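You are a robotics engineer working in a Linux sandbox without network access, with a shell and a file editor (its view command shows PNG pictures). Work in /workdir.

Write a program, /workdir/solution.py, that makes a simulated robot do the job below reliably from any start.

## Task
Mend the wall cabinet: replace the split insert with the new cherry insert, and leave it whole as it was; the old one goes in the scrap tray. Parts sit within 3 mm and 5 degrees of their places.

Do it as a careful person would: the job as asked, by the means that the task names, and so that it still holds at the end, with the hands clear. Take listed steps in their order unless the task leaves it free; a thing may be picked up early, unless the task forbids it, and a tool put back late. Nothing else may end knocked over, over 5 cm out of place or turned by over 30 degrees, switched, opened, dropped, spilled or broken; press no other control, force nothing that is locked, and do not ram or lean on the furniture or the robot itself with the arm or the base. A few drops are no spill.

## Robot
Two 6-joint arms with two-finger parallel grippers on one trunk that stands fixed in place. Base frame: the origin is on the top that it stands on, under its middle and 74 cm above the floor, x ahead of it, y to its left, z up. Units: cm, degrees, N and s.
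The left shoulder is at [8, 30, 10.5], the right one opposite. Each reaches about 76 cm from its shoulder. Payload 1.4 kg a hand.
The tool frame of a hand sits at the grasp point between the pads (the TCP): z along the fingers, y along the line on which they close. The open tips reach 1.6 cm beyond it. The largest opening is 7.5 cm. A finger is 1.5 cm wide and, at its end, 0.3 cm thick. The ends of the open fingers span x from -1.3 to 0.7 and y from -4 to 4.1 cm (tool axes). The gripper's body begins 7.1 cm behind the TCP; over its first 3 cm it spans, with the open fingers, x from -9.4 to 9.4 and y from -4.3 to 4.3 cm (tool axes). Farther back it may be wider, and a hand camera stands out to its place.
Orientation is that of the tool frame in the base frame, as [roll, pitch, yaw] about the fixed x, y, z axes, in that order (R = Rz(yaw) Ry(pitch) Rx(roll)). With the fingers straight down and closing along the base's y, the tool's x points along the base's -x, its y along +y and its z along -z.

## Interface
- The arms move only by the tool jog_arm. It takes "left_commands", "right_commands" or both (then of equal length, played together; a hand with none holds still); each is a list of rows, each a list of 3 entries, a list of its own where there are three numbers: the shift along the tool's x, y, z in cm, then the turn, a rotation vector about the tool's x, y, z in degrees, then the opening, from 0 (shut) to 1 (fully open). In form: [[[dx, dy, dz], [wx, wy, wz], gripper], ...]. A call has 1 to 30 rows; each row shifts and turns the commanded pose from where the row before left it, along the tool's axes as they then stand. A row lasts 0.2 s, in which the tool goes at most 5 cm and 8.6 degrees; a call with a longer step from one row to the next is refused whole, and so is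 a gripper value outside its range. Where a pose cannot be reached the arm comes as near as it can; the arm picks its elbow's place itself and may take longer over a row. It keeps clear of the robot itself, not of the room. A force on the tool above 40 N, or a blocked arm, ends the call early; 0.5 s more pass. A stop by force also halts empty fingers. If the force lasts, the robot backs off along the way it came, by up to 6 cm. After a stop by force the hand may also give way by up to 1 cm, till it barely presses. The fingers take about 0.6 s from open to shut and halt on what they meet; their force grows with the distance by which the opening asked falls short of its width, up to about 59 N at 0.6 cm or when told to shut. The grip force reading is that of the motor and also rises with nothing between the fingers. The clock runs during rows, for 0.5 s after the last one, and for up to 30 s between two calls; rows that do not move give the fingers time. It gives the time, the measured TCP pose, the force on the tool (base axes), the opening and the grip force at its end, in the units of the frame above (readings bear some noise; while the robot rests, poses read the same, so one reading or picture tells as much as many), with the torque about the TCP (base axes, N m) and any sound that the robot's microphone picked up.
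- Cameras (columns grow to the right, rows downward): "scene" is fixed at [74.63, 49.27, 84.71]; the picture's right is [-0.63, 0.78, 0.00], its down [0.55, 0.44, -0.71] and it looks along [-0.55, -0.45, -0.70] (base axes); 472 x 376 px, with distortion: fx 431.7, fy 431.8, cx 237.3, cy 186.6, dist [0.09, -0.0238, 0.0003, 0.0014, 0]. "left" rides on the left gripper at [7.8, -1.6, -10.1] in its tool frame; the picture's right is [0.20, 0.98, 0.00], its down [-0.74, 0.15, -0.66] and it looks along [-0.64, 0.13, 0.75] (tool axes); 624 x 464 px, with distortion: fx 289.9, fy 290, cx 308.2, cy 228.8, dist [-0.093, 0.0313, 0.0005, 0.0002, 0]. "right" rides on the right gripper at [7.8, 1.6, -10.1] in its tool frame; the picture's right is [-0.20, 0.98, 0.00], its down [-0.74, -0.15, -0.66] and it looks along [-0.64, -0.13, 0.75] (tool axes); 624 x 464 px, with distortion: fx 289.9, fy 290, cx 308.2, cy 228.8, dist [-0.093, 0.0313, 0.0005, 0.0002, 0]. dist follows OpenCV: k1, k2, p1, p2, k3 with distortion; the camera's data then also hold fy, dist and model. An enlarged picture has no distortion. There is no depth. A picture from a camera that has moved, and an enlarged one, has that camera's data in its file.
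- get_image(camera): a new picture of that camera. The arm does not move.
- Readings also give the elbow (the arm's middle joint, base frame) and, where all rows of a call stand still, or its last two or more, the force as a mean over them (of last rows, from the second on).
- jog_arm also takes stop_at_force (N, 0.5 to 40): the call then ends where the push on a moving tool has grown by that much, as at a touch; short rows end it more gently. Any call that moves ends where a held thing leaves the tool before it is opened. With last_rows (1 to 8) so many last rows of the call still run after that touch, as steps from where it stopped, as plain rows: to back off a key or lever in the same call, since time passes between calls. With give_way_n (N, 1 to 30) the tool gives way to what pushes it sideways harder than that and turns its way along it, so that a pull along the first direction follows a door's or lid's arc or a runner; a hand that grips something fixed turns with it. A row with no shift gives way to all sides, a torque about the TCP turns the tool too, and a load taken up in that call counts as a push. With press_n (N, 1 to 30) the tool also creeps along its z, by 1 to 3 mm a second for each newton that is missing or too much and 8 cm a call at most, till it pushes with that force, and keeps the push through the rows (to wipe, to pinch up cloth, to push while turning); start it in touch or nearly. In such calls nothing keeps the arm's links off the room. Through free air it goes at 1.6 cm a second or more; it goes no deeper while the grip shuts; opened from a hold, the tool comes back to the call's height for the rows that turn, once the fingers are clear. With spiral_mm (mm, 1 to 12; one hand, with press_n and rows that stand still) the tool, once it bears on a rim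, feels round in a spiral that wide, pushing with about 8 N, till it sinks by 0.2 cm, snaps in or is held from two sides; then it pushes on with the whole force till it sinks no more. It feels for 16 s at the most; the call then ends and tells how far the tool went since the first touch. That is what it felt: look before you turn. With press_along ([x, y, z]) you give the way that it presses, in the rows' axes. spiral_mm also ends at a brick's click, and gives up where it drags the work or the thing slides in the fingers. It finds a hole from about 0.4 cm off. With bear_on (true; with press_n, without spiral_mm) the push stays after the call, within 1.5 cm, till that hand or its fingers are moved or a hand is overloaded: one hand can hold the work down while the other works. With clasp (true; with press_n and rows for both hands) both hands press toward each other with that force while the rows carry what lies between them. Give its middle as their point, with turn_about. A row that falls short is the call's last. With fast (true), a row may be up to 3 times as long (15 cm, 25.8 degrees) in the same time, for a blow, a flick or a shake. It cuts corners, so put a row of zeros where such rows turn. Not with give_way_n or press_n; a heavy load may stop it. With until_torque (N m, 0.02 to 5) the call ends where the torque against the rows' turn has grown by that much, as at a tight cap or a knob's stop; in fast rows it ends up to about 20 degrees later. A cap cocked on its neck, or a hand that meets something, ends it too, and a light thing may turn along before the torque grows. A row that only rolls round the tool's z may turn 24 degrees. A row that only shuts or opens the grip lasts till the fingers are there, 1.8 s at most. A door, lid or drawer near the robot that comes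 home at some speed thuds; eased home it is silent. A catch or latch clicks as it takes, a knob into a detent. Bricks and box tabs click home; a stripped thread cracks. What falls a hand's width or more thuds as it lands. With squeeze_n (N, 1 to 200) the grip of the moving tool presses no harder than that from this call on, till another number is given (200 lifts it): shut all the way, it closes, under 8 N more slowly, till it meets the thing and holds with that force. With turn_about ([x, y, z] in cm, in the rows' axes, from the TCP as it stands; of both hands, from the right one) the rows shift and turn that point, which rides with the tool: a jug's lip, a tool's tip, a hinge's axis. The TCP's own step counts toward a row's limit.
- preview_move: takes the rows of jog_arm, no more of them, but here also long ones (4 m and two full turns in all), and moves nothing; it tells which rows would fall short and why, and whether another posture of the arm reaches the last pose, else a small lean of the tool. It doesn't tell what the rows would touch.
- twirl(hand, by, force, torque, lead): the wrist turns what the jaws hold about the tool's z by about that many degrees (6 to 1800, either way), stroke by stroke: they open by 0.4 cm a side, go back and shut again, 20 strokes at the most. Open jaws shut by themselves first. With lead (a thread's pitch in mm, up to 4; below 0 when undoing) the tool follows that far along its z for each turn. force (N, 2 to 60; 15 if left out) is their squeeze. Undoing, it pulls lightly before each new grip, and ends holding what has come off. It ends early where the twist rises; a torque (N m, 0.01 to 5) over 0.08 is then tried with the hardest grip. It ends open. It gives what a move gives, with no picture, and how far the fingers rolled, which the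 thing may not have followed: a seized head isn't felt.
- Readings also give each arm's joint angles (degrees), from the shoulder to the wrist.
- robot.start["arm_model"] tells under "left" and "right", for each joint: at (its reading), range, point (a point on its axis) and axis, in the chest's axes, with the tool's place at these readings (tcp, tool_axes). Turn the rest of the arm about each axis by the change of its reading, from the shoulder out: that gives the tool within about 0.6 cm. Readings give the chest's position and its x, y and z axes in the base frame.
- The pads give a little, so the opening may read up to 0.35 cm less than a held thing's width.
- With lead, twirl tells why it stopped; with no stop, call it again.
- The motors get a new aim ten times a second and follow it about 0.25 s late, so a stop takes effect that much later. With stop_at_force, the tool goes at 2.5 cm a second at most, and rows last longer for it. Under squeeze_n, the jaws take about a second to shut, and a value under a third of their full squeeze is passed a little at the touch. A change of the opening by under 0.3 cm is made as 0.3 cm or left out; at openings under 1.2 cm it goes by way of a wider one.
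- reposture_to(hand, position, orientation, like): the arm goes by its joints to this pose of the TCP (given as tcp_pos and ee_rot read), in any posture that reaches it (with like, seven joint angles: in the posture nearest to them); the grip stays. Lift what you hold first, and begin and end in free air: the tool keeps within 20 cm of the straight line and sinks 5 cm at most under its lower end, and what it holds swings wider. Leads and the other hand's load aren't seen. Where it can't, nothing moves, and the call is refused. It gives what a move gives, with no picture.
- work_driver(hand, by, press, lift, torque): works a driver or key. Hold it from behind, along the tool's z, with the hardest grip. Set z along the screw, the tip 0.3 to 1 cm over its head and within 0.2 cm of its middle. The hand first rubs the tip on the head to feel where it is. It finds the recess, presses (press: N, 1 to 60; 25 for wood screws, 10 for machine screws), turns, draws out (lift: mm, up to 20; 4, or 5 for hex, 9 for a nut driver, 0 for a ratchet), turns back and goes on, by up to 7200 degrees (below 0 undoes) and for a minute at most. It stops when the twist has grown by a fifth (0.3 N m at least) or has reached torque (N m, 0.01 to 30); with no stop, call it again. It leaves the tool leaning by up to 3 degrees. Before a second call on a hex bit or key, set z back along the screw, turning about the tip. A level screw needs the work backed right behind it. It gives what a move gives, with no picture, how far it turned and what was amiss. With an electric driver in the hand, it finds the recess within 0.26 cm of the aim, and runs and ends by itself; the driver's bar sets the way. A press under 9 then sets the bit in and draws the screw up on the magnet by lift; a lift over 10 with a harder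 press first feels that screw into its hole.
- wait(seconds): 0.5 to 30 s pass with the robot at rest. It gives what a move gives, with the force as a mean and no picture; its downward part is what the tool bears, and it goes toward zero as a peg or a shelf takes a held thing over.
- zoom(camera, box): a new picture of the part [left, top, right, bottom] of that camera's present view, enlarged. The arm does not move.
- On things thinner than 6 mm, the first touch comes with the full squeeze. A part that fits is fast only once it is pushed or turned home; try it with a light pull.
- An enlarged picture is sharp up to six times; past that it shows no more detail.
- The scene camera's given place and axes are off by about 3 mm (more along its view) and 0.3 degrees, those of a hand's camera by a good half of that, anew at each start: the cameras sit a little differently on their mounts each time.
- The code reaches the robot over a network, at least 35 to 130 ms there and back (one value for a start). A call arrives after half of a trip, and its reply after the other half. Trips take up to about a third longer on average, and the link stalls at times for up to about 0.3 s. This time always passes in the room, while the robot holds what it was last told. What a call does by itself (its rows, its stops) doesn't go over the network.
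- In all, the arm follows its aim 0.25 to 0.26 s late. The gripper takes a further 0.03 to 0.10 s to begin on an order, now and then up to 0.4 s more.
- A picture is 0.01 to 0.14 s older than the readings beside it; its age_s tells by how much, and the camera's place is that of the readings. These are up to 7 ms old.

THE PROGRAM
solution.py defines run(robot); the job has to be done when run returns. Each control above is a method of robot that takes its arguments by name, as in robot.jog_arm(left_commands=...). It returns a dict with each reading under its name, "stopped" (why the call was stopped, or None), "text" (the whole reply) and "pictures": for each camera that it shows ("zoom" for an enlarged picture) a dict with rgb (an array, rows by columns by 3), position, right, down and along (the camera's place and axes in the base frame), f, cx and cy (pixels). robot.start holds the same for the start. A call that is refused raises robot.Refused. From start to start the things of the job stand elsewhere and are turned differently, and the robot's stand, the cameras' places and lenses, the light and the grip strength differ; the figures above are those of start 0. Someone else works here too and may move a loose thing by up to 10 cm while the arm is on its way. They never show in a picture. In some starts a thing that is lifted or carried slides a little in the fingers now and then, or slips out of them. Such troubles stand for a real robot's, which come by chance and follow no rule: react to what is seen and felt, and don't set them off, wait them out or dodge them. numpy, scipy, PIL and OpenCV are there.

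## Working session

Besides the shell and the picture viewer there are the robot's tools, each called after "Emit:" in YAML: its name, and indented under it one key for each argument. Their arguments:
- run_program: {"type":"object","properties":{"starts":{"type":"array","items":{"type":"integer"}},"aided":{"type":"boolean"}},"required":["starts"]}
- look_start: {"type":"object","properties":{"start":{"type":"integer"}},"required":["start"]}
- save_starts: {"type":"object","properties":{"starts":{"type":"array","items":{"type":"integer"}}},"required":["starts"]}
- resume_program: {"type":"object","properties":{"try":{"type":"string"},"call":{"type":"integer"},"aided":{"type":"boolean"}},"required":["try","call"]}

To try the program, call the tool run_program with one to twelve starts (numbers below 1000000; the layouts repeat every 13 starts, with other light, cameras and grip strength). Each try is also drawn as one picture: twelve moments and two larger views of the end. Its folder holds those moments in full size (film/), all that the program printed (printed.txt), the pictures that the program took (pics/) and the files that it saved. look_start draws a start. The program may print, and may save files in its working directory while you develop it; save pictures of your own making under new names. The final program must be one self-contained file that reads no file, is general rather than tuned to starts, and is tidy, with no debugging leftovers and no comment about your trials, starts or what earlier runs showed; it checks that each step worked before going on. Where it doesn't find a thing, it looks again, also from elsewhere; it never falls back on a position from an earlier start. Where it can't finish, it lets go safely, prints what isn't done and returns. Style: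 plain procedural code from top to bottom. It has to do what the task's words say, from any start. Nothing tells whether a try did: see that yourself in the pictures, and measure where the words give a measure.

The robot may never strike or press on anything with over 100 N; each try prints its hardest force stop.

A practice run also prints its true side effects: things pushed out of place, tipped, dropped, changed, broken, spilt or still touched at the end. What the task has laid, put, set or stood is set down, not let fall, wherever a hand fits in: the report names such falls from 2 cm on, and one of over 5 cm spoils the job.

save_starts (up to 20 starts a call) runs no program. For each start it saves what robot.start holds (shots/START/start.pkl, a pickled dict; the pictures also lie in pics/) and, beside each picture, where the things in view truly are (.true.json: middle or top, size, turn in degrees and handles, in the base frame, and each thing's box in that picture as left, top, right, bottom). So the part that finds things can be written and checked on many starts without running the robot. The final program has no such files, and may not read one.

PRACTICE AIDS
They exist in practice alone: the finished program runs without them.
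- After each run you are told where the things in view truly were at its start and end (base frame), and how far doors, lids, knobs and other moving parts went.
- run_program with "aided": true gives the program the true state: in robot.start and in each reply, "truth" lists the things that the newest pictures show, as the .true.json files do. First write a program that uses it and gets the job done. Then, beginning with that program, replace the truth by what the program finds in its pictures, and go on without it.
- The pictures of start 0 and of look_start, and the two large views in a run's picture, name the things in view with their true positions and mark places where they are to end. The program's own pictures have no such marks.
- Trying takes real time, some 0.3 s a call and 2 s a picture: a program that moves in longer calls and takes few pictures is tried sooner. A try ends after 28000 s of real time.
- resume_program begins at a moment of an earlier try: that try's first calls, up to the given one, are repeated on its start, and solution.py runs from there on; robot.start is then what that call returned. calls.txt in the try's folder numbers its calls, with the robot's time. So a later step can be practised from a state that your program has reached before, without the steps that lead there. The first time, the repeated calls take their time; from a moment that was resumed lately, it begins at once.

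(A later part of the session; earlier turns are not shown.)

```bash
cd /workdir && cat src/c_vision.py src/d_world.py
```

```text
# ---------------------------------------------------------------- seeing

def box(x0, x1, y0, y1, z0, z1):
    return np.array([[min(x0, x1), min(y0, y1), z0], [max(x0, x1), max(y0, y1), z1]], float)


def corners(b):
    return np.array([(x, y, z) for x in b[:, 0] for y in b[:, 1] for z in b[:, 2]])


def inside(P, boxes):
    return ((P[:, None] > boxes[:, 0]) & (P[:, None] < boxes[:, 1])).all(2).any(1)


def shape(boxes, spacing=0.45):
    """Boxes joined to one body, with points and directions along the creases of its surface."""
    boxes, axes = np.array(boxes), np.eye(3)
    rows = []
    for b in boxes:
        for a, i, j in ((0, 1, 2), (1, 0, 2), (2, 0, 1)):
            length = b[1, a] - b[0, a]
            along = np.arange(np.ceil(b[0, a] / spacing + 0.3), b[1, a] / spacing - 0.3) * spacing
            along = along if length > 2 * spacing else [b[0, a] + length / 2]
            for u in b[:, i]:
                for v in b[:, j]:
                    P = np.outer(along, axes[a]) + u * axes[i] + v * axes[j]
                    quarters = np.array([s * axes[i] + t * axes[j] for s in (-1, 1) for t in (-1, 1)])
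                    solid = np.array([inside(P + 0.02 * c, boxes) for c in quarters]).T
                    crease = solid.sum(1) % 2 == 1
                    out = -(solid @ quarters)
                    rows.append(np.c_[P, np.tile(axes[a], (len(P), 1)), out, solid.sum(1) == 1][crease])
    rows = np.unique(np.vstack(rows).round(3), axis=0)
    bounds = np.array([boxes.min((0, 1)), boxes.max((0, 1))])
    hull = np.stack(np.meshgrid(*[np.linspace(a, b, int((b - a) / 5) + 2) for a, b in bounds.T]), -1).reshape(-1, 3)
    return {"boxes": boxes, "bounds": bounds, "hull": hull, "points": rows[:, :3], "along": rows[:, 3:6], "out": rows[:, 6:9], "convex": rows[:, 9] > 0}


def prepare(picture, mount=None, opening=0.0):
    """A picture freed of distortion, with a mask of what the hand's own fingers leave free."""
    rgb, f, c = picture["rgb"], picture["f"], np.array([picture["cx"], picture["cy"]])
    free = np.ones(rgb.shape[:2], np.uint8)
    if np.any(picture.get("dist", 0)):
        pad = 30 if picture["dist"][0] < 0 else 0
        K = np.array([[f, 0, c[0]], [0, picture.get("fy", f), c[1]], [0, 0, 1]])
        c = c + pad
        maps = cv2.initUndistortRectifyMap(K, np.array(picture["dist"], float), None,
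                                           np.array([[f, 0, c[0]], [0, f, c[1]], [0, 0, 1]]),
                                           (rgb.shape[1] + 2 * pad, rgb.shape[0] + 2 * pad), cv2.CV_32FC1)
        rgb = cv2.remap(rgb, *maps, cv2.INTER_CUBIC, borderMode=cv2.BORDER_REPLICATE)
        free = cv2.remap(free, *maps, cv2.INTER_NEAREST)
    view = {"rgb": rgb, "f": f, "c": c}
    if mount is not None:
        for part in hand_hulls(opening):
            outline = cv2.convexHull(project(view, apply(inv(mount), part)).astype(np.int32))
            cv2.fillConvexPoly(free, outline, 0)
    view["free"] = cv2.erode(free, np.ones((7, 7), np.uint8), borderValue=0) > 0
    view["tone"] = cv2.GaussianBlur(np.log(rgb.astype(np.float32) + 25), (0, 0), 0.7)
    return view


def hand_hulls(opening):
    """Corners of the two fingers and of the gripper's body, in the tool's frame."""
    g = opening / 2
    finger = np.array([(0.3, 0, 1.7), (-1.3, 0, 1.7), (0.3, 0.35, 1.7), (-1.3, 0.35, 1.7), (0.7, 0, -5.0),
                       (0.7, 2.3, -4.6), (0.7, 2.3, -6.8), (0.7, 0, -6.8), (-9.4, 0, -6.8), (-9.4, 0, -5.2)])
    body = np.array([(x, y, z) for x in (0.7, -9) for y in (-4.8, 4.8) for z in (-6.0, -9.5)])
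    return [(finger + (0, g, 0)) * (1, s, 1) for s in (-1, 1)] + [body]


def project(view, P):
    return view["c"] + view["f"] * P[..., :2] / np.maximum(P[..., 2:], 0.3)


def hidden(P, lens, solids, balls):
    """Which points are cut off from the lens by the placed boxes or by the balls."""
    cut = np.zeros(len(P), bool)
    for T, boxes in solids:
        A = apply(inv(T), P)
        D = apply(inv(T), lens) - A
        D = np.where(np.abs(D) < 1e-9, 1e-9, D)[:, None]
        t0, t1 = (boxes[:, 0] - A[:, None]) / D, (boxes[:, 1] - A[:, None]) / D
        cut |= (np.maximum(np.minimum(t0, t1).max(2), 0) < np.minimum(np.maximum(t0, t1).min(2), 1)).any(1)
    if balls is not None:
        D = lens - P
        V = balls[0] - P[:, None]
        t = np.clip(np.einsum("nkj,nj->nk", V, D) / (D * D).sum(1)[:, None], 0, 1)
        cut |= (norm(V - t[..., None] * D[:, None], axis=2) < balls[1]).any(1)
    return cut


def in_view(view, uv):
    col, row = np.round(uv[..., 0]).astype(int), np.round(uv[..., 1]).astype(int)
    rows, cols = view["free"].shape
    return (col >= 0) & (col < cols) & (row >= 0) & (row < rows) & view["free"][row.clip(0, rows - 1), col.clip(0, cols - 1)]


def visible(view, camera, T, body, solids):
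    """Indices of the body's crease points that the view shows."""
    P = apply(inv(camera) @ T, body["points"])
    k = np.flatnonzero((P[:, 2] > 2) & in_view(view, project(view, P)))
    lifted = apply(T, body["points"][k] + 0.02 * body["out"][k])
    return k[~hidden(lifted, camera[:3, 3], solids, view.get("balls"))]


def outline(view, M, points, along):
    """Points in the camera's frame and in the picture, their edges' normals there, and the edges' foreshortening."""
    P = apply(M, points)
    uv = project(view, P)
    d = project(view, P + 0.01 * along @ M[:3, :3].T) - uv
    length = norm(d, axis=1) + 1e-9
    return P, uv, np.c_[-d[:, 1], d[:, 0]] / length[:, None], 100 * length


def edge_offsets(view, uv, normal, reach):
    """How far along its normal the likeliest edge of the picture lies from each point, and its strength."""
    s = np.arange(-np.ceil(reach) - 1.5, np.ceil(reach) + 1.6, 0.5)
    tangent = np.c_[normal[:, 1], -normal[:, 0]]
    profile = 0
    for t in (-2, -1, 0, 1, 2):
        grid = ((uv + t * tangent)[:, None] + s[None, :, None] * normal[:, None]).astype(np.float32)
        profile = profile + cv2.remap(view["tone"], grid[..., 0], grid[..., 1], cv2.INTER_CUBIC,
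                                      borderMode=cv2.BORDER_REPLICATE) / 5
    g = norm(profile[:, 2:] - profile[:, :-2], axis=2)
    s = s[2:-2]
    peak = (g[:, 1:-1] >= g[:, :-2]) & (g[:, 1:-1] > g[:, 2:])
    merit = peak * g[:, 1:-1] / (g[:, 1:-1] + 0.12) * np.exp(-0.5 * (s / (0.6 * reach)) ** 2)
    k, n = merit.argmax(1), np.arange(len(uv))
    a, b, c = g[n, k], g[n, k + 1], g[n, k + 2]
    return s[k] + 0.25 * np.clip((a - c) / (a - 2 * b + c - 1e-9), -1, 1), b * peak[n, k]


def edge_maps(view, blur):
    """Edge strength of the picture for twelve directions, softened by blur pixels."""
    if ("maps", blur) not in view:
        gx, gy = (cv2.Sobel(view["tone"], cv2.CV_32F, 1 - k, k) / 8 for k in (0, 1))
        maps = []
        for a in np.radians(np.arange(12) * 15):
            across = norm(gx * np.cos(a) + gy * np.sin(a), axis=2)
            lengthwise = norm(gy * np.cos(a) - gx * np.sin(a), axis=2)
            g = np.maximum(across - 2 * lengthwise - 0.01, 0).astype(np.float32)
            g = g / (g + 0.06)
            size = int(blur) * 2 + 1
            g = cv2.dilate(cv2.GaussianBlur(g, (0, 0), 0.8), cv2.getStructuringElement(cv2.MORPH_ELLIPSE, (size, size)))
            maps.append((255 * cv2.GaussianBlur(g, (0, 0), 0.5 + blur / 2)).astype(np.uint8))
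        view["maps", blur] = np.array(maps)
    return view["maps", blur]


def match(view, M, points, along, blur):
    """For each of many poses in the camera's frame: the mean edge strength under the points."""
    maps, scores = edge_maps(view, blur), []
    both = np.r_[points, points + 0.05 * along].T.astype(np.float32)
    for k in range(0, len(M), 500):
        part = M[k:k + 500].astype(np.float32)
        uv = project(view, (part[:, :3, :3] @ both + part[:, :3, 3:]).transpose(0, 2, 1))
        uv, d = uv[:, :len(points)], uv[:, len(points):] - uv[:, :len(points)]
        turn = np.round(np.arctan2(d[..., 0], -d[..., 1]) * (12 / np.pi)).astype(int) % 12
        col = np.round(uv[..., 0]).astype(int).clip(0, maps.shape[2] - 1)
        row = np.round(uv[..., 1]).astype(int).clip(0, maps.shape[1] - 1)
        scores.append(np.where(in_view(view, uv), maps[turn, row, col] / 255, 0.1).mean(1))
    return np.concatenate(scores)


def adjust(poses, views, bodies, links, reaches=(6, 4, 3, 2, 2, 1.5)):
    """Fits the poses of cameras and bodies to the edges in the views.

    A link (a, b, Z, spread) says that b lies at Z in a's frame, or in the base frame where a is None.
    Gives the poses, their covariances and, for each view and body, the points seen and the share that fit.
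    """
    poses = dict(poses)
    at = {name: slice(6 * k, 6 * k + 6) for k, name in enumerate(poses)}
    size = 6 * len(poses)
    for reach in reaches:
        solids = [(poses[name], body["boxes"]) for name, body in bodies.items()]
        found, support = [], {}
        for number, view in enumerate(views):
            camera = poses[view["camera"]]
            for name, body in bodies.items():
                k = visible(view, camera, poses[name], body, solids)
                support[number, name] = (0, 0.0)
                if len(k) > 3:
                    P, uv, normal, scale = outline(view, inv(camera) @ poses[name], body["points"][k], body["along"][k])
                    offset, strength = edge_offsets(view, uv, normal, reach * view.get("wide", 1.0))
                    worth = np.minimum(0.45 * scale / 4, 1.5) * np.where(body["convex"][k], 1.0, 0.4)
                    weight = worth * strength ** 2 / (strength ** 2 + 0.06 ** 2)
                    found.append((view, name, body["points"][k], uv + offset[:, None] * normal, normal, weight))
                    near = np.abs(offset) < 1.0 * view.get("wide", 1.0)
                    support[number, name] = (worth.sum(), (weight * near).sum() / worth.sum())
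        for _ in range(3):
            H, g = np.zeros((size, size)), np.zeros(size)
            for view, name, points, target, normal, weight in found:
                M = inv(poses[view["camera"]]) @ poses[name]
                P = apply(M, points)
                r = ((project(view, P) - target) * normal).sum(1)
                G = np.c_[normal, -(normal * P[:, :2]).sum(1) / P[:, 2]] * (view["f"] / P[:, 2:])
                J = np.zeros((len(P), size))
                J[:, at[view["camera"]]] = -np.c_[G, np.radians(np.cross(P, G))]
                J[:, at[name]] = np.c_[G @ M[:3, :3], np.radians(np.cross(points, G @ M[:3, :3]))]
                wide = view.get("wide", 1.0)
                W = weight / (1 + (r / (0.3 * reach * wide)) ** 2) ** 2 / (1.2 * wide) ** 2
                H += J.T @ (J * W[:, None])
                g += J.T @ (W * r)
            for a, b, Z, spread in links:
                root = np.diag(1 / np.array(spread, float)) if np.ndim(spread) == 1 else inv(np.linalg.cholesky(spread))
                M = poses[b] if a is None else inv(poses[a]) @ poses[b]
                J = np.zeros((6, size))
                J[:, at[b]] = root
                if a is not None:
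                    J[:, at[a]] = -root @ carry(M)
                H += J.T @ J
                g += J.T @ root @ untwist(inv(Z) @ M)
            d = -np.linalg.solve(H, g)
            poses = {name: T @ twist(d[at[name]]) for name, T in poses.items()}
    C = inv(H)
    return poses, {(a, b): C[at[a], at[b]] for a in poses for b in poses}, support


def carry(M):
    """Turns a small twist of a frame into the twist of a frame that rides at M in it."""
    R = M[:3, :3].T
    A = np.zeros((6, 6))
    A[:3, :3] = A[3:, 3:] = R
    A[:3, 3:] = np.radians(R @ np.cross(np.eye(3), M[:3, 3]).T)
    return A


def draw(rng, spread, count):
    """Random twists with that spread (sizes or a covariance), the null twist first."""
    root = np.diag(spread) if np.ndim(spread) == 1 else np.linalg.cholesky(spread)
    V = rng.normal(size=(count, 6)) @ root.T
    V[0] = 0
    return V


def search(score, spread, blurs=(8, 4, 2, 1), count=4000, keep=3):
    """The few distinct twists within about that spread that score best, refined from coarse to fine."""
    rng = np.random.default_rng(2)
    V, scale = draw(rng, spread, count), 0.3
    for blur in blurs:
        V = V[np.argsort(-score(V, blur))]
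        heads = V[:60] if blur != blurs[-1] else V[:1]
        if blur != blurs[-1]:
            V = np.r_[heads, np.repeat(heads, 30, 0) + scale * draw(rng, spread, 30 * len(heads))]
            scale *= 0.55
    root = np.diag(spread) if np.ndim(spread) == 1 else np.linalg.cholesky(spread)
    best = []
    for v in V[:300]:
        if len(best) < keep and all(norm(np.linalg.solve(root, v - u)) > 0.5 for u in best):
            best.append(v)
    return best


def thin(k, most=220):
    return k[np.random.default_rng(3).permutation(len(k))[:most]]


# ---------------------------------------------------------------- the things and where they are

def mirrored(*boxes):
    return [box(*b[:, 0], *(s * b[:, 1]), *b[:, 2]) for b in boxes for s in (-1, 1)]


# The carcass's frame lies on the table under its middle: x toward the panelled side, y along it, z up.
SHAPES = {
    "carcass": shape([
        box(-6, 6, -16, 16, 0, 1.35), box(-4.6, 3.4, -0.5, 0.5, 1.35, 10.6), box(-4.6, 3.4, 0.5, 13.8, 7, 7.95),
        *mirrored(box(-5.4, 3.95, 14.1, 15.4, 1.35, 20.48), box(3.95, 5.6, 14.75, 15.4, 1.35, 20.48),
                  box(1.65, 2.15, 14.55, 15.05, 20.48, 21.25), box(-3.55, -3.05, 14.55, 15.05, 20.48, 21.25)),
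        box(4, 5.2, -14.6, 14.6, 1.35, 3.7), box(4, 5.2, -1.3, 1.3, 3.7, 9.45), box(4.4, 4.8, -12.3, 12.3, 3.7, 9.45),
        box(4, 4.35, -11.8, 11.8, 9.45, 12.3), box(4.85, 5.2, -11.8, 11.8, 9.45, 12.3),
        box(4.35, 4.85, -11.8, 11.8, 9.45, 11.7)]),
    "stile": shape([box(-0.6, -0.25, -1.4, 1.4, 0, 14.4), box(0.25, 0.6, -1.4, 1.4, 0, 14.4),
                    box(-0.25, 0.25, -0.8, 1.4, 0, 14.4), box(-0.2, 0.2, -0.66, 0.74, 14.4, 15.5)]),
    "muntin": shape([box(-0.6, -0.25, -1.3, 1.3, 0, 5.8), box(0.25, 0.6, -1.3, 1.3, 0, 5.8),
                     box(-0.25, 0.25, -0.7, 0.7, 0, 5.8), box(-0.2, 0.2, -0.7, 0.7, 5.8, 6.9)], 0.3),
    "board": shape([box(-6, 6, -16, 16, 0, 1.2), box(4, 5.2, -11, 11, 1.2, 3.8)]),
    "rail": shape([box(-0.6, 0.6, -14.6, 14.6, 0, 3)]),
    "insert": shape([box(-0.2, 0.2, -5.75, 5.75, 0, 6.9)]),
    "rack": shape([box(-8.5, 8.5, -6.5, 6.5, 0, 0.3), *mirrored(box(-8.5, 8.5, 5.85, 6.5, 0.3, 1.5)),
                   *[box(a, b, -5.85, 5.85, 0.3, 1.5)
                     for a, b in ((-8.5, -7.78), (-7.22, -2.78), (-2.22, 2.22), (2.78, 7.22), (7.78, 8.5))]]),
    "tray": shape([box(-4.5, 4.5, -7.25, 7.25, 0, 0.4), *mirrored(box(-4.75, 4.75, 7.2, 7.5, 0.4, 2.2)),
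                   box(-4.75, -4.45, -7.2, 7.2, 0.4, 2.2), box(4.45, 4.75, -7.2, 7.2, 0.4, 2.2)]),
}
SEATS = {"board": pose((0, 0, 20.5)), "rail": pose((4.6, 0, 18.1)), "muntin": pose((4.6, 0, 12.3)),
         "left stile": flat(4.6, 13.2, 0, 3.7), "right stile": flat(4.6, -13.2, 180, 3.7),
         "left insert": pose((4.6, 6.55, 11.7)), "right insert": pose((4.6, -6.55, 11.7))}
PLAY = {"stile": (0.03, 0.03, 0.005, 0.2, 0.3, 1.5), "muntin": (0.03, 0.03, 0.005, 0.5, 0.5, 1.5)}
SEATED = np.array([0.03, 0.03, 0.02, 0.1, 0.1, 0.1])
STILL = np.array([0.1, 0.1, 0.005, 0.01, 0.01, 0.4])
RESTING = np.array([0.1, 0.1, 0.05, 0.1, 0.1, 0.4])
NUDGED = np.array([0.3, 0.3, 0.005, 0.01, 0.01, 1.0])
SIGHTED = np.array([0.8, 0.8, 0.005, 0.01, 0.01, 2.0])
SLID = np.array([0.15, 0.6, 0.7, 4.0, 0.8, 0.8])
SWUNG = np.array([0.15, 1.8, 1.5, 12.0, 0.8, 0.8])
SHAKEN = np.array([0.4, 0.4, 0.4, 2.0, 2.0, 2.0])
FALLEN = np.array([0.5, 0.5, 0.5, 4.0, 4.0, 4.0])
LEANING = np.array([0.08, 0.1, 0.02, 0.2, 5.0, 0.7])
GRIPPED = np.array([0.1, 0.1, 0.1, 0.4, 0.4, 0.4])
HAND_PLAY = np.array([0.08, 0.08, 0.08, 0.2, 0.2, 0.2])


def note(w, name, on, T, spread):
    """Keeps in mind that a thing lies at T on another, in a hand, or on the bench (None), within that spread."""
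    w["things"][name] = {"on": on, "at": T, "spread": np.array(spread, float)}


def doubt(w, name, spread):
    w["things"][name]["spread"] = np.array(spread, float)


def kind(name):
    return name.split()[-1]


def body_of(name):
    return SHAPES[kind(name)]


def place_of(w, name):
    if name in HANDS:
        return tool(w, name)
    thing = w["things"][name]
    return thing["at"] if thing["on"] is None else place_of(w, thing["on"]) @ thing["at"]


def riders(w, name):
    """This thing or hand, and all that it carries."""
    return [name] + [n for child, thing in w["things"].items() if thing["on"] == name for n in riders(w, child)]


def holds(w, hand):
    return next(iter(riders(w, hand)[1:]), None)


def eye(w, camera):
    return w["scene"][0] if camera == "scene" else tool(w, camera) @ w["mount"][camera]


def take(w, camera, around=None):
    """A view of this camera; an enlarged one if points are given that it should hold."""
    mount = w["mount"].get(camera)
    if around is None:
        picture = call(w, "get_image", camera=camera)["pictures"][camera]
    else:
        lens = w["lens"][camera]
        K = np.array([[lens["f"], 0, lens["cx"]], [0, lens["fy"], lens["cy"]], [0, 0, 1]])
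        P = apply(inv(eye(w, camera)), around)
        uv = cv2.projectPoints(P, np.zeros(3), np.zeros(3), K, np.array(lens["dist"], float))[0][:, 0]
        size = np.array(lens["rgb"].shape[1::-1])
        low, high = (uv.min(0) - 4).clip(0, size - 40), (uv.max(0) + 4).clip(40, size)
        picture = call(w, "zoom", camera=camera, box=[int(v) for v in (*low, *high)])["pictures"]["zoom"]
    view = prepare(picture, mount, gap(w, camera) if camera in HANDS else 0)
    balls = [arm_balls(w["arm"][hand], angles(w, hand), gap(w, hand)) for hand in HANDS if hand != camera]
    view["balls"] = (np.vstack([b[0][0] for b in balls]), np.concatenate([b[1] for b in balls]))
    view["camera"] = camera
    if around is not None:
        view["wide"] = max(1.0, view["f"] / P[:, 2].mean() / 20)
    return view


def sure(thing):
    return bool(thing["spread"][:3].max() < 0.11)


def interpret(w, views):
    """Fits all cameras and things to the views: the doubtful ones are sought first."""
    things = w["things"]
    bodies = {name: body_of(name) for name in things}
    links, spreads = [], {}
    poses = {name: place_of(w, name) for name in things}
    for hand in HANDS:
        poses[hand] = tool(w, hand) @ w["mount"][hand]
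        J = sensitivity(w["ideal"][hand], w["errors"][hand][0], angles(w, hand), w["mount"][hand])[1][0]
        spreads[hand] = J @ w["errors"][hand][1] @ J.T + np.diag(HAND_PLAY ** 2)
    poses["scene"], spreads["scene"] = w["scene"]
    links += [(None, camera, poses[camera], spread) for camera, spread in spreads.items()]
    for name, thing in things.items():
        seen_from = inv(w["mount"][thing["on"]]) if thing["on"] in HANDS else np.eye(4)
        links.append((thing["on"], name, seen_from @ thing["at"], thing["spread"]))

    def moved(poses, name, v):
        D = poses[name] @ twist(v) @ inv(poses[name])
        return {n: D @ T if n in riders(w, name) else T for n, T in poses.items()}

    def options(poses, name, spread, unknown):
        """The likeliest twists of one camera or thing, with what rides on it, against all that is known."""
        solids = [(poses[n], body["boxes"]) for n, body in bodies.items()]
        group, jobs = riders(w, name), []
        for view in views:
            carried = view["camera"] in group
            names = [n for n in bodies if (n in group) != carried and (n in group or n not in unknown)]
            if names and view["camera"] not in unknown and view.get("wide", 1) < 1.3:
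                shown = [(inv(poses[name]) @ poses[n], bodies[n], visible(view, poses[view["camera"]], poses[n], bodies[n], solids))
                         for n in names]
                P = np.vstack([apply(T, body["points"][k]) for T, body, k in shown])
                D = np.vstack([body["along"][k] @ T[:3, :3].T for T, body, k in shown])
                k = thin(np.arange(len(P)))
                if len(k) > 8:
                    jobs.append((view, inv(poses[view["camera"]]) @ poses[name], P[k], D[k], carried))
        if not jobs:
            return [np.zeros(6)]

        def score(V, blur):
            return sum(len(P) * match(view, M @ (inv(twists(V)) if carried else twists(V)), P, D, blur)
                       for view, M, P, D, carried in jobs) / sum(len(job[2]) for job in jobs)

        sizes = spread if np.ndim(spread) == 1 else np.sqrt(np.diag(spread))
        pixels = 12 * sizes[:3].max() + 4 * sizes[3:].max()
        blurs = [b for b in (8, 4, 2, 1) if b < max(pixels / 2, 3)]
        return search(score, 1.3 * spread if np.ndim(spread) == 1 else 1.7 * spread, blurs, int(np.clip(12 * pixels ** 2, 500, 12000)))

    def anchored(camera):
        """Whether the camera's place can be told while the loose things are still in doubt."""
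        solids, sought = solids_of(w), [n for name in loose for n in riders(w, name)]
        shown = [len(visible(view, poses[camera], poses[n], bodies[n], solids))
                 for view in views if view["camera"] == camera for n in things if n not in sought]
        return camera == "scene" or holds(w, camera) or sum(shown) > 80

    cameras = [c for c in spreads if any(view["camera"] == c for view in views) and (c in HANDS or spreads[c][0, 0] > 0.01)]
    loose = [name for name in things if not sure(things[name]) and name != "carcass"]
    early = [camera for camera in cameras if anchored(camera)]
    order = ["carcass"][sure(things["carcass"]):] + early + loose + [camera for camera in cameras if camera not in early]
    guesses = [poses]
    for k, name in enumerate(order):
        spread = things[name]["spread"] if name in things else spreads[name]
        first, *others = options(guesses[0], name, spread, order[k + 1:])
        others = others[:1] + ([np.zeros(6)] if name in things and norm(first / spread) > 1 else [])
        guesses = [moved(g, name, first) for g in guesses] + [moved(guesses[0], name, v) for v in others]

    def merit(fit):
        strays = [untwist(inv(Z) @ (inv(fit[0][a]) if a else np.eye(4)) @ fit[0][b]) / spread
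                  for a, b, Z, spread in links if b in things and not sure(things[b])]
        return sum(count * (share - 0.5) for count, share in fit[2].values()) - 1.5 * np.sum(np.square(strays))

    best = max((adjust(guess, views, bodies, links, (4, 3, 2)) for guess in guesses), key=merit)
    return (*adjust(best[0], views, bodies, links, (2, 1.5, 1.5)), spreads)


def tally(support, views, names, camera=None):
    """How many points of these things were in view, and the share of them that fit."""
    rows = [v for (number, name), v in support.items() if name in names and camera in (None, views[number]["camera"])]
    count = sum(n for n, _ in rows)
    return count, sum(n * share for n, share in rows) / max(count, 1e-9)


def learn(w, views, fit=None):
    """Takes from the views where the things are and how the arms are bent."""
    poses, C, support, spreads = fit or interpret(w, views)
    things = w["things"]
    fixed = [name for name, thing in things.items() if thing["on"] not in HANDS]
    for hand in HANDS:
        count, share = tally(support, views, fixed, hand)
        if count > 40 and share > 0.42:
            gain, axes = np.linalg.eigh(inv(C[hand, hand]) - inv(spreads[hand]))
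            q = angles(w, hand)
            rides = inv(chain(w["ideal"][hand], q)[0][0]) @ reading(w, hand) @ w["mount"][hand]
            w["sightings"][hand].append((q, rides, poses[hand], axes / gain.clip(0.01) @ axes.T))
            w["errors"][hand] = calibrate(w["ideal"][hand], w["errors"][hand][0], w["sightings"][hand][-40:])
            w["arm"][hand] = bent(w["ideal"][hand], w["errors"][hand][0])
    if tally(support, views, fixed, "scene")[1] > 0.42:
        w["scene"] = (poses["scene"], C["scene", "scene"] + np.diag([0.005] * 6) ** 2)
    for name, thing in things.items():
        count, share = tally(support, views, [name])
        if count > 15 and share > 0.3:
            on = thing["on"]
            base = np.eye(4) if on is None else tool(w, on) if on in HANDS else poses[on]
            thing["at"] = inv(base) @ poses[name]
    w["views"], w["last"] = views, poses
    w["fit"] = {name: tally(support, views, [name]) for name in things}


def seen(w, *names):
    """How many points of these things the last look showed, and the share of them that fit."""
    count = sum(w["fit"][name][0] for name in names)
    return count, sum(np.prod(w["fit"][name]) for name in names) / max(count, 1e-9)


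def edge_score(w, name, T):
    """The mean edge strength, in the last look, along a thing that is supposed to lie at T."""
    body = body_of(name)
    solids = [(T if n == name else w["last"][n], body_of(n)["boxes"]) for n in w["things"]]
    total, count = 2.0, 10
    for view in w["views"]:
        camera = w["last"][view["camera"]]
        k = visible(view, camera, T, body, solids)
        if len(k):
            total += len(k) * match(view, (inv(camera) @ T)[None], body["points"][k], body["along"][k], 1)[0]
            count += len(k)
    return total / count


def span(w, name, margin=0.0):
    """The corners of a box round a thing."""
    return apply(place_of(w, name), corners(body_of(name)["bounds"] + [[-margin], [margin]]))


def solids_of(w, *but):
    return [(place_of(w, name), body_of(name)["boxes"]) for name in w["things"] if name not in but]


def obstacles(w):
    """What stands on the bench, the trunk, and the parts of the room that the cameras have not made out."""
    carried = riders(w, "left") + riders(w, "right")
    found = [(place_of(w, name), body_of(name)["bounds"]) for name in w["things"] if name not in carried]
    room = [box(-8, 2, -4, 4, 0, 80), box(-60, -6, -90, 90, 0, 32), box(12, 36, -90, 90, 0, 1.5)]
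    return found + [(pose(), b) for b in room + mirrored(box(38, 100, 42, 120, 0, 17)) + w["unseen"]]
```

```bash
cd /workdir && cat src/e_find.py
```

```text
# ---------------------------------------------------------------- finding

def bare(w, view, names, whole):
    """The view without what the arms cover, and without these things or else their edges only."""
    free, camera = view["free"].astype(np.uint8), eye(w, view["camera"])
    middles, radii = view["balls"][0], 0.85 * view["balls"][1]
    solids = [(place_of(w, name), body_of(name)["boxes"]) for name in names]
    for name in names:
        T, body = place_of(w, name), body_of(name)
        if whole:
            uv = project(view, apply(inv(camera) @ T, body["hull"]))
            cv2.fillConvexPoly(free, cv2.convexHull(uv.clip(-9000, 9000).astype(np.int32)), 0)
        else:
            k = visible(view, camera, T, body, solids)
            middles, radii = np.r_[middles, apply(T, body["points"][k])], np.r_[radii, np.full(len(k), 0.3)]
    P = apply(inv(camera), middles)
    for uv, depth, r in zip(project(view, P), P[:, 2], radii):
        if depth > r + 1:
            cv2.circle(free, tuple(int(v) for v in uv.round()), round(view["f"] * r / depth), 0, -1)
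    return {"f": view["f"], "c": view["c"], "tone": view["tone"], "free": free > 0}, camera


def sweep(w, views, name, middle, reach, turns, rests=(np.eye(4),)):
    """The likeliest poses of a thing, with what rides on it, in that part of the bench, at those turns and rests."""
    group = riders(w, name)
    parts = [(inv(place_of(w, name)) @ place_of(w, n) if n != name else pose(), body_of(n)) for n in group]
    P, D, out = (np.vstack([(body[key] @ T[:3, :3].T + (key == "points") * T[:3, 3])[body["convex"]] for T, body in parts])
                 for key in ("points", "along", "out"))
    k = thin(np.arange(len(P)), 700)
    P, D, out = P[k], D[k], out[k]
    views = [bare(w, view, [n for n in w["things"] if n not in group], len(rests) == 1) for view in views]
    solids, shown = [(T, body["boxes"]) for T, body in parts], {}

    def best_near(x, y, turn, rest, shifts, swings, blur, most, count):
        V = np.array([(x + u, y + v, 0, 0, 0, turn + a) for u in shifts for v in shifts for a in swings])
        T, scores = twists(V) @ rests[rest], 0
        for view, camera in views:
            lens = apply(inv(flat(x, y, turn) @ rests[rest]), camera[:3, 3])
            key = tuple(np.round(3 * unit(lens)))
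            if key not in shown:
                shown[key] = np.flatnonzero(~hidden(P + 0.02 * out, lens, solids, None))
            pixels = min((1, 2, 4, 8), key=lambda b: abs(np.log(b * norm(lens) / (blur * view["f"]))))
            k = shown[key][:most]
            scores = scores + match(view, inv(camera) @ T, P[k], D[k], pixels)
        return [(scores[k], *V[k, [0, 1, 5]], rest) for k in np.argsort(-scores)[:count]]

    tiles = [c + 15 * (np.arange(n) - (n - 1) / 2) for c, n in zip(middle, np.ceil(np.divide(reach, 7.5)))]
    found = [row for way in product(*tiles, turns, range(len(rests)))
             for row in best_near(*way, np.linspace(-6.75, 6.75, 10), [0], 1.0, 90, 3)]
    for step, count, most in ((0.5, 60 + 20 * len(rests), 150), (0.25, 15, 400), (0.12, 6, 400)):
        steps = step * np.arange(-2, 3)
        finer = [best_near(*row[1:], steps, 3 * steps, step, most, 1)[0] for row in sorted(found, reverse=True)[:count]]
        found = []
        for row in sorted(finer, reverse=True):
            if all(norm(np.subtract(row, better)[1:] / (1, 1, 4, 0.5)) > 1.2 for better in found):
                found.append(row)
    return [flat(x, y, turn) @ rests[rest] for score, x, y, turn, rest in found[:3] if score > found[0][0] - 0.06]


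def seek(w, views, name, guesses, spread=SIGHTED, least=0.48):
    """Tries these poses for a thing, notes the one that fits the views best, and tells whether it was found."""
    before, trials = dict(w["things"]), []
    for T in guesses:
        note(w, name, None, T, spread)
        fit = interpret(w, views)
        count, share = tally(fit[2], views, riders(w, name))
        trials.append((share * min(count / 40, 1), fit))
    share, fit = max(trials, key=lambda trial: trial[0])
    w["things"] = before
    if share > least:
        note(w, name, None, fit[0][name], np.minimum(spread, GRIPPED))
        learn(w, views, fit)
    return share > least


def colours(w, view, P, *but):
    """The view's tones at these points, and which of them nothing known hides."""
    camera = w["last"][view["camera"]]
    local = apply(inv(camera), P)
    uv = project(view, local)
    shown = (local[:, 2] > 2) & in_view(view, uv)
    shown[shown] = ~hidden(P[shown], camera[:3, 3], solids_of(w, *but), view["balls"])
    col, row = uv.round().clip(0, np.array(view["free"].shape[::-1]) - 1).astype(int).T
    return view["tone"][row, col], shown


def crack_depths(w, views, name):
    """For each view that shows an insert's face: how much darker than the rest its darkest streak is."""
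    P = np.mgrid[0.25:1, -4.2:4.2:0.1, 1.3:5.2:0.1].reshape(3, -1).T
    faces = [colours(w, view, apply(place_of(w, name), P * (side, 1, 1))) for view in views for side in (-1, 1)]
    return [np.diff(np.percentile(tones[shown, 0], (2, 50)))[0] for tones, shown in faces if shown.mean() > 0.7]


BENCH = np.mgrid[-10:60, -80:81, 0:1].transpose(1, 2, 3, 0)[:, :, 0].astype(float)


def map_bench(w, views):
    """Adds to the map of bare bench, which has a cell for each square centimetre."""
    for view in views:
        tones, shown = colours(w, view, BENCH.reshape(-1, 3))
        tones, shown = tones.reshape(BENCH.shape), shown.reshape(BENCH.shape[:2])
        near = shown & (BENCH[..., 0] < 30) & (BENCH[..., 0] > 0) & (np.abs(BENCH[..., 1]) < 50)
        if near.sum() > 300:
            d = tones - np.median(tones[near], axis=0)
            plain = shown & (norm(d - d.mean(2, keepdims=True), axis=2) < 0.16) & (np.abs(d.mean(2)) < 0.6)
            labels = cv2.connectedComponents(plain.astype(np.uint8), connectivity=4)[1]
            joined = np.bincount(labels[near & plain], minlength=labels.max() + 1) > 30
            w["bare"] = w["bare"] | (joined[labels] & plain)


def find_cabinet(w):
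    note(w, "carcass", None, flat(20, 0, 0), NUDGED)
    for name, T in SEATS.items():
        note(w, name, "carcass", T, PLAY.get(kind(name), SEATED))
    middle = corners(box(10, 30, -18, 18, 0, 24))
    for rise in (None, 55, 35):
        for hand in HANDS if rise else ():
            face(w, hand, pose(), middle, 75, rise, 48)
        views = [take(w, "scene"), take(w, "scene", corners(box(8, 32, -25, 25, 0, 25)))]
        if seek(w, views, "carcass", sweep(w, views, "carcass", (19, 0), (15, 30), range(-60, 61, 5))):
            return
    raise Trouble("the cabinet was not found")


def study_cabinet(w):
    """Looks at the cabinet with both hands, which shows how the arms are bent; gives the split insert's name."""
    front, depths = corners(box(-6, 6, -16, 16, 8, 22)), {"left insert": [], "right insert": []}
    for station in ((30, 25, 36), (80, 40, 35), (20, 10, 28), (55, 30, 32), (10, 20, 30)):
        for hand in HANDS:
            face(w, hand, place_of(w, "carcass"), front, *station)
        views = [take(w, "left"), take(w, "right"), take(w, "scene", span(w, "carcass", 3))]
        observe(w, "carcass", views)
        w["unseen"] = w["unseen"][-1:]
        for name in depths:
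            depths[name] += crack_depths(w, views, name)
        if min(len(found) for found in (*depths.values(), *w["sightings"].values())) >= 2:
            (low, _), (high, split) = sorted((np.median(found), name) for name, found in depths.items())
            if high > 0.12 + 1.5 * low:
                return split
    raise Trouble("the split insert was not made out")


def find_supplies(w):
    """Finds the rack and the scrap tray, and maps the bare bench."""
    missing = ["rack", "tray"]
    for side, rise, middle in ((30, 65, 38), (60, 45, 30), (0, 50, 45), (0, 70, 20)):
        for hand in HANDS:
            y = middle * w["arm"][hand]["side"]
            face(w, hand, flat(22, y, 0), corners(box(-14, 14, -20, 20, 0, 0)), side, rise, 42)
        views = [take(w, camera) for camera in ("left", "right", "scene")]
        observe(w, "carcass", views)
        for name in list(missing):
            if seek(w, views, name, sweep(w, views, name, (24, 0), (22, 60), range(-90, 90, 6))):
                missing.remove(name)
        map_bench(w, views)
        if not missing:
            return
    raise Trouble("the %s was not found" % missing[0])


def find_new_insert(w, hand):
    """Looks at the rack from aslant and tries each of its slots; the insert may lean in it."""
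    room = corners(box(-9, 9, -7, 7, 0, 7.5))
    for side, rise in ((35, 40), (0, 50), (-35, 40), (140, 55)):
        face(w, hand, place_of(w, "rack"), room, side, rise, 30)
        views = [take(w, hand), take(w, "scene", apply(place_of(w, "rack"), 1.4 * room))]
        observe(w, "rack", views)
        trials = []
        for x in (-7.5, -2.5, 2.5, 7.5):
            note(w, "new insert", "rack", pose((x, 0, 0.3)), LEANING)
            fit = interpret(w, views)
            count, share = tally(fit[2], views, ["new insert"])
            trials.append((share * min(count / 60, 1), fit))
        (second, _), (best, fit) = sorted(trials, key=lambda trial: trial[0])[-2:]
        if best > max(0.45, second + 0.1):
            learn(w, views, fit)
            doubt(w, "new insert", GRIPPED)
            w["unseen"] = []
            return
        del w["things"]["new insert"]
    raise Trouble("the new insert was not found")


def base_of(w, name):
    """The thing that carries this one and itself stands on the bench or is held."""
    on = w["things"][name]["on"]
    return name if on is None or on in HANDS else base_of(w, on)


def observe(w, name, views):
    """Learns from the views; where this thing does not fit them well, it is sought round about."""
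    base, fit = base_of(w, name), interpret(w, views)
    count, share = tally(fit[2], views, riders(w, base))
    T = place_of(w, base)
    if count > 20 and share < 0.6 and w["things"][base]["on"] is None and upright(T):
        wider, rest = views + [take(w, "scene")], inv(flat(*T[:2, 3], heading(T))) @ T
        guesses = sweep(w, wider, base, T[:2, 3], (15, 15), heading(T) + np.arange(-45, 46, 5), [rest])
        if seek(w, wider, base, guesses, least=max(share + 0.08, 0.48)):
            return
        if share < 0.3:
            raise Lost(base)
    learn(w, views, fit)


def turn_over(w, name):
    w["things"][name]["at"] = w["things"][name]["at"] @ pose(body_of(name)["bounds"][1] * UP, rot((0, 180, 0)))


def groove_depths(w, name):
    """For each view that shows the rail's upper edge: how much darker its middle is than its two sides."""
    P = np.mgrid[-0.45:0.46:0.05, -13:13:0.25, 3.03:4].reshape(3, -1).T
    depths = []
    for view in w["views"]:
        tones, shown = colours(w, view, apply(w["last"][name], P))
        sight = apply(inv(w["last"][name]) @ w["last"][view["camera"]], np.zeros(3)) - P.mean(0)
        shown = shown.reshape(19, -1).all(0)
        if shown.sum() > 15 and view["f"] * sight[2] / (sight @ sight) > 6:
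            across = np.median(tones.mean(1).reshape(19, -1)[:, shown], axis=1)
            depths.append(min(across[:7].max(), across[-7:].max()) - across[4:-4].min())
    return depths


def mind_groove(w, name):
    """The rail's groove belongs below. Where the last look shows it on top, notes the rail the other way up and tells so."""
    wrong = name == "rail" and max(groove_depths(w, name), default=0) > 0.25
    if wrong:
        turn_over(w, name)
    return wrong


def make_out(w, name):
    """Where the last look fits this part badly, seeks it farther round in that look; tells whether it fits then."""
    for spread in (SLID, SWUNG):
        count, share = seen(w, name)
        if count > 30 and share < 0.62:
            doubt(w, name, spread)
            fit = interpret(w, w["views"])
            if tally(fit[2], w["views"], [name])[1] > share + 0.05:
                learn(w, w["views"], fit)
    doubt(w, name, GRIPPED)
    return seen(w, name)[0] < 30 or seen(w, name)[1] > 0.42
```

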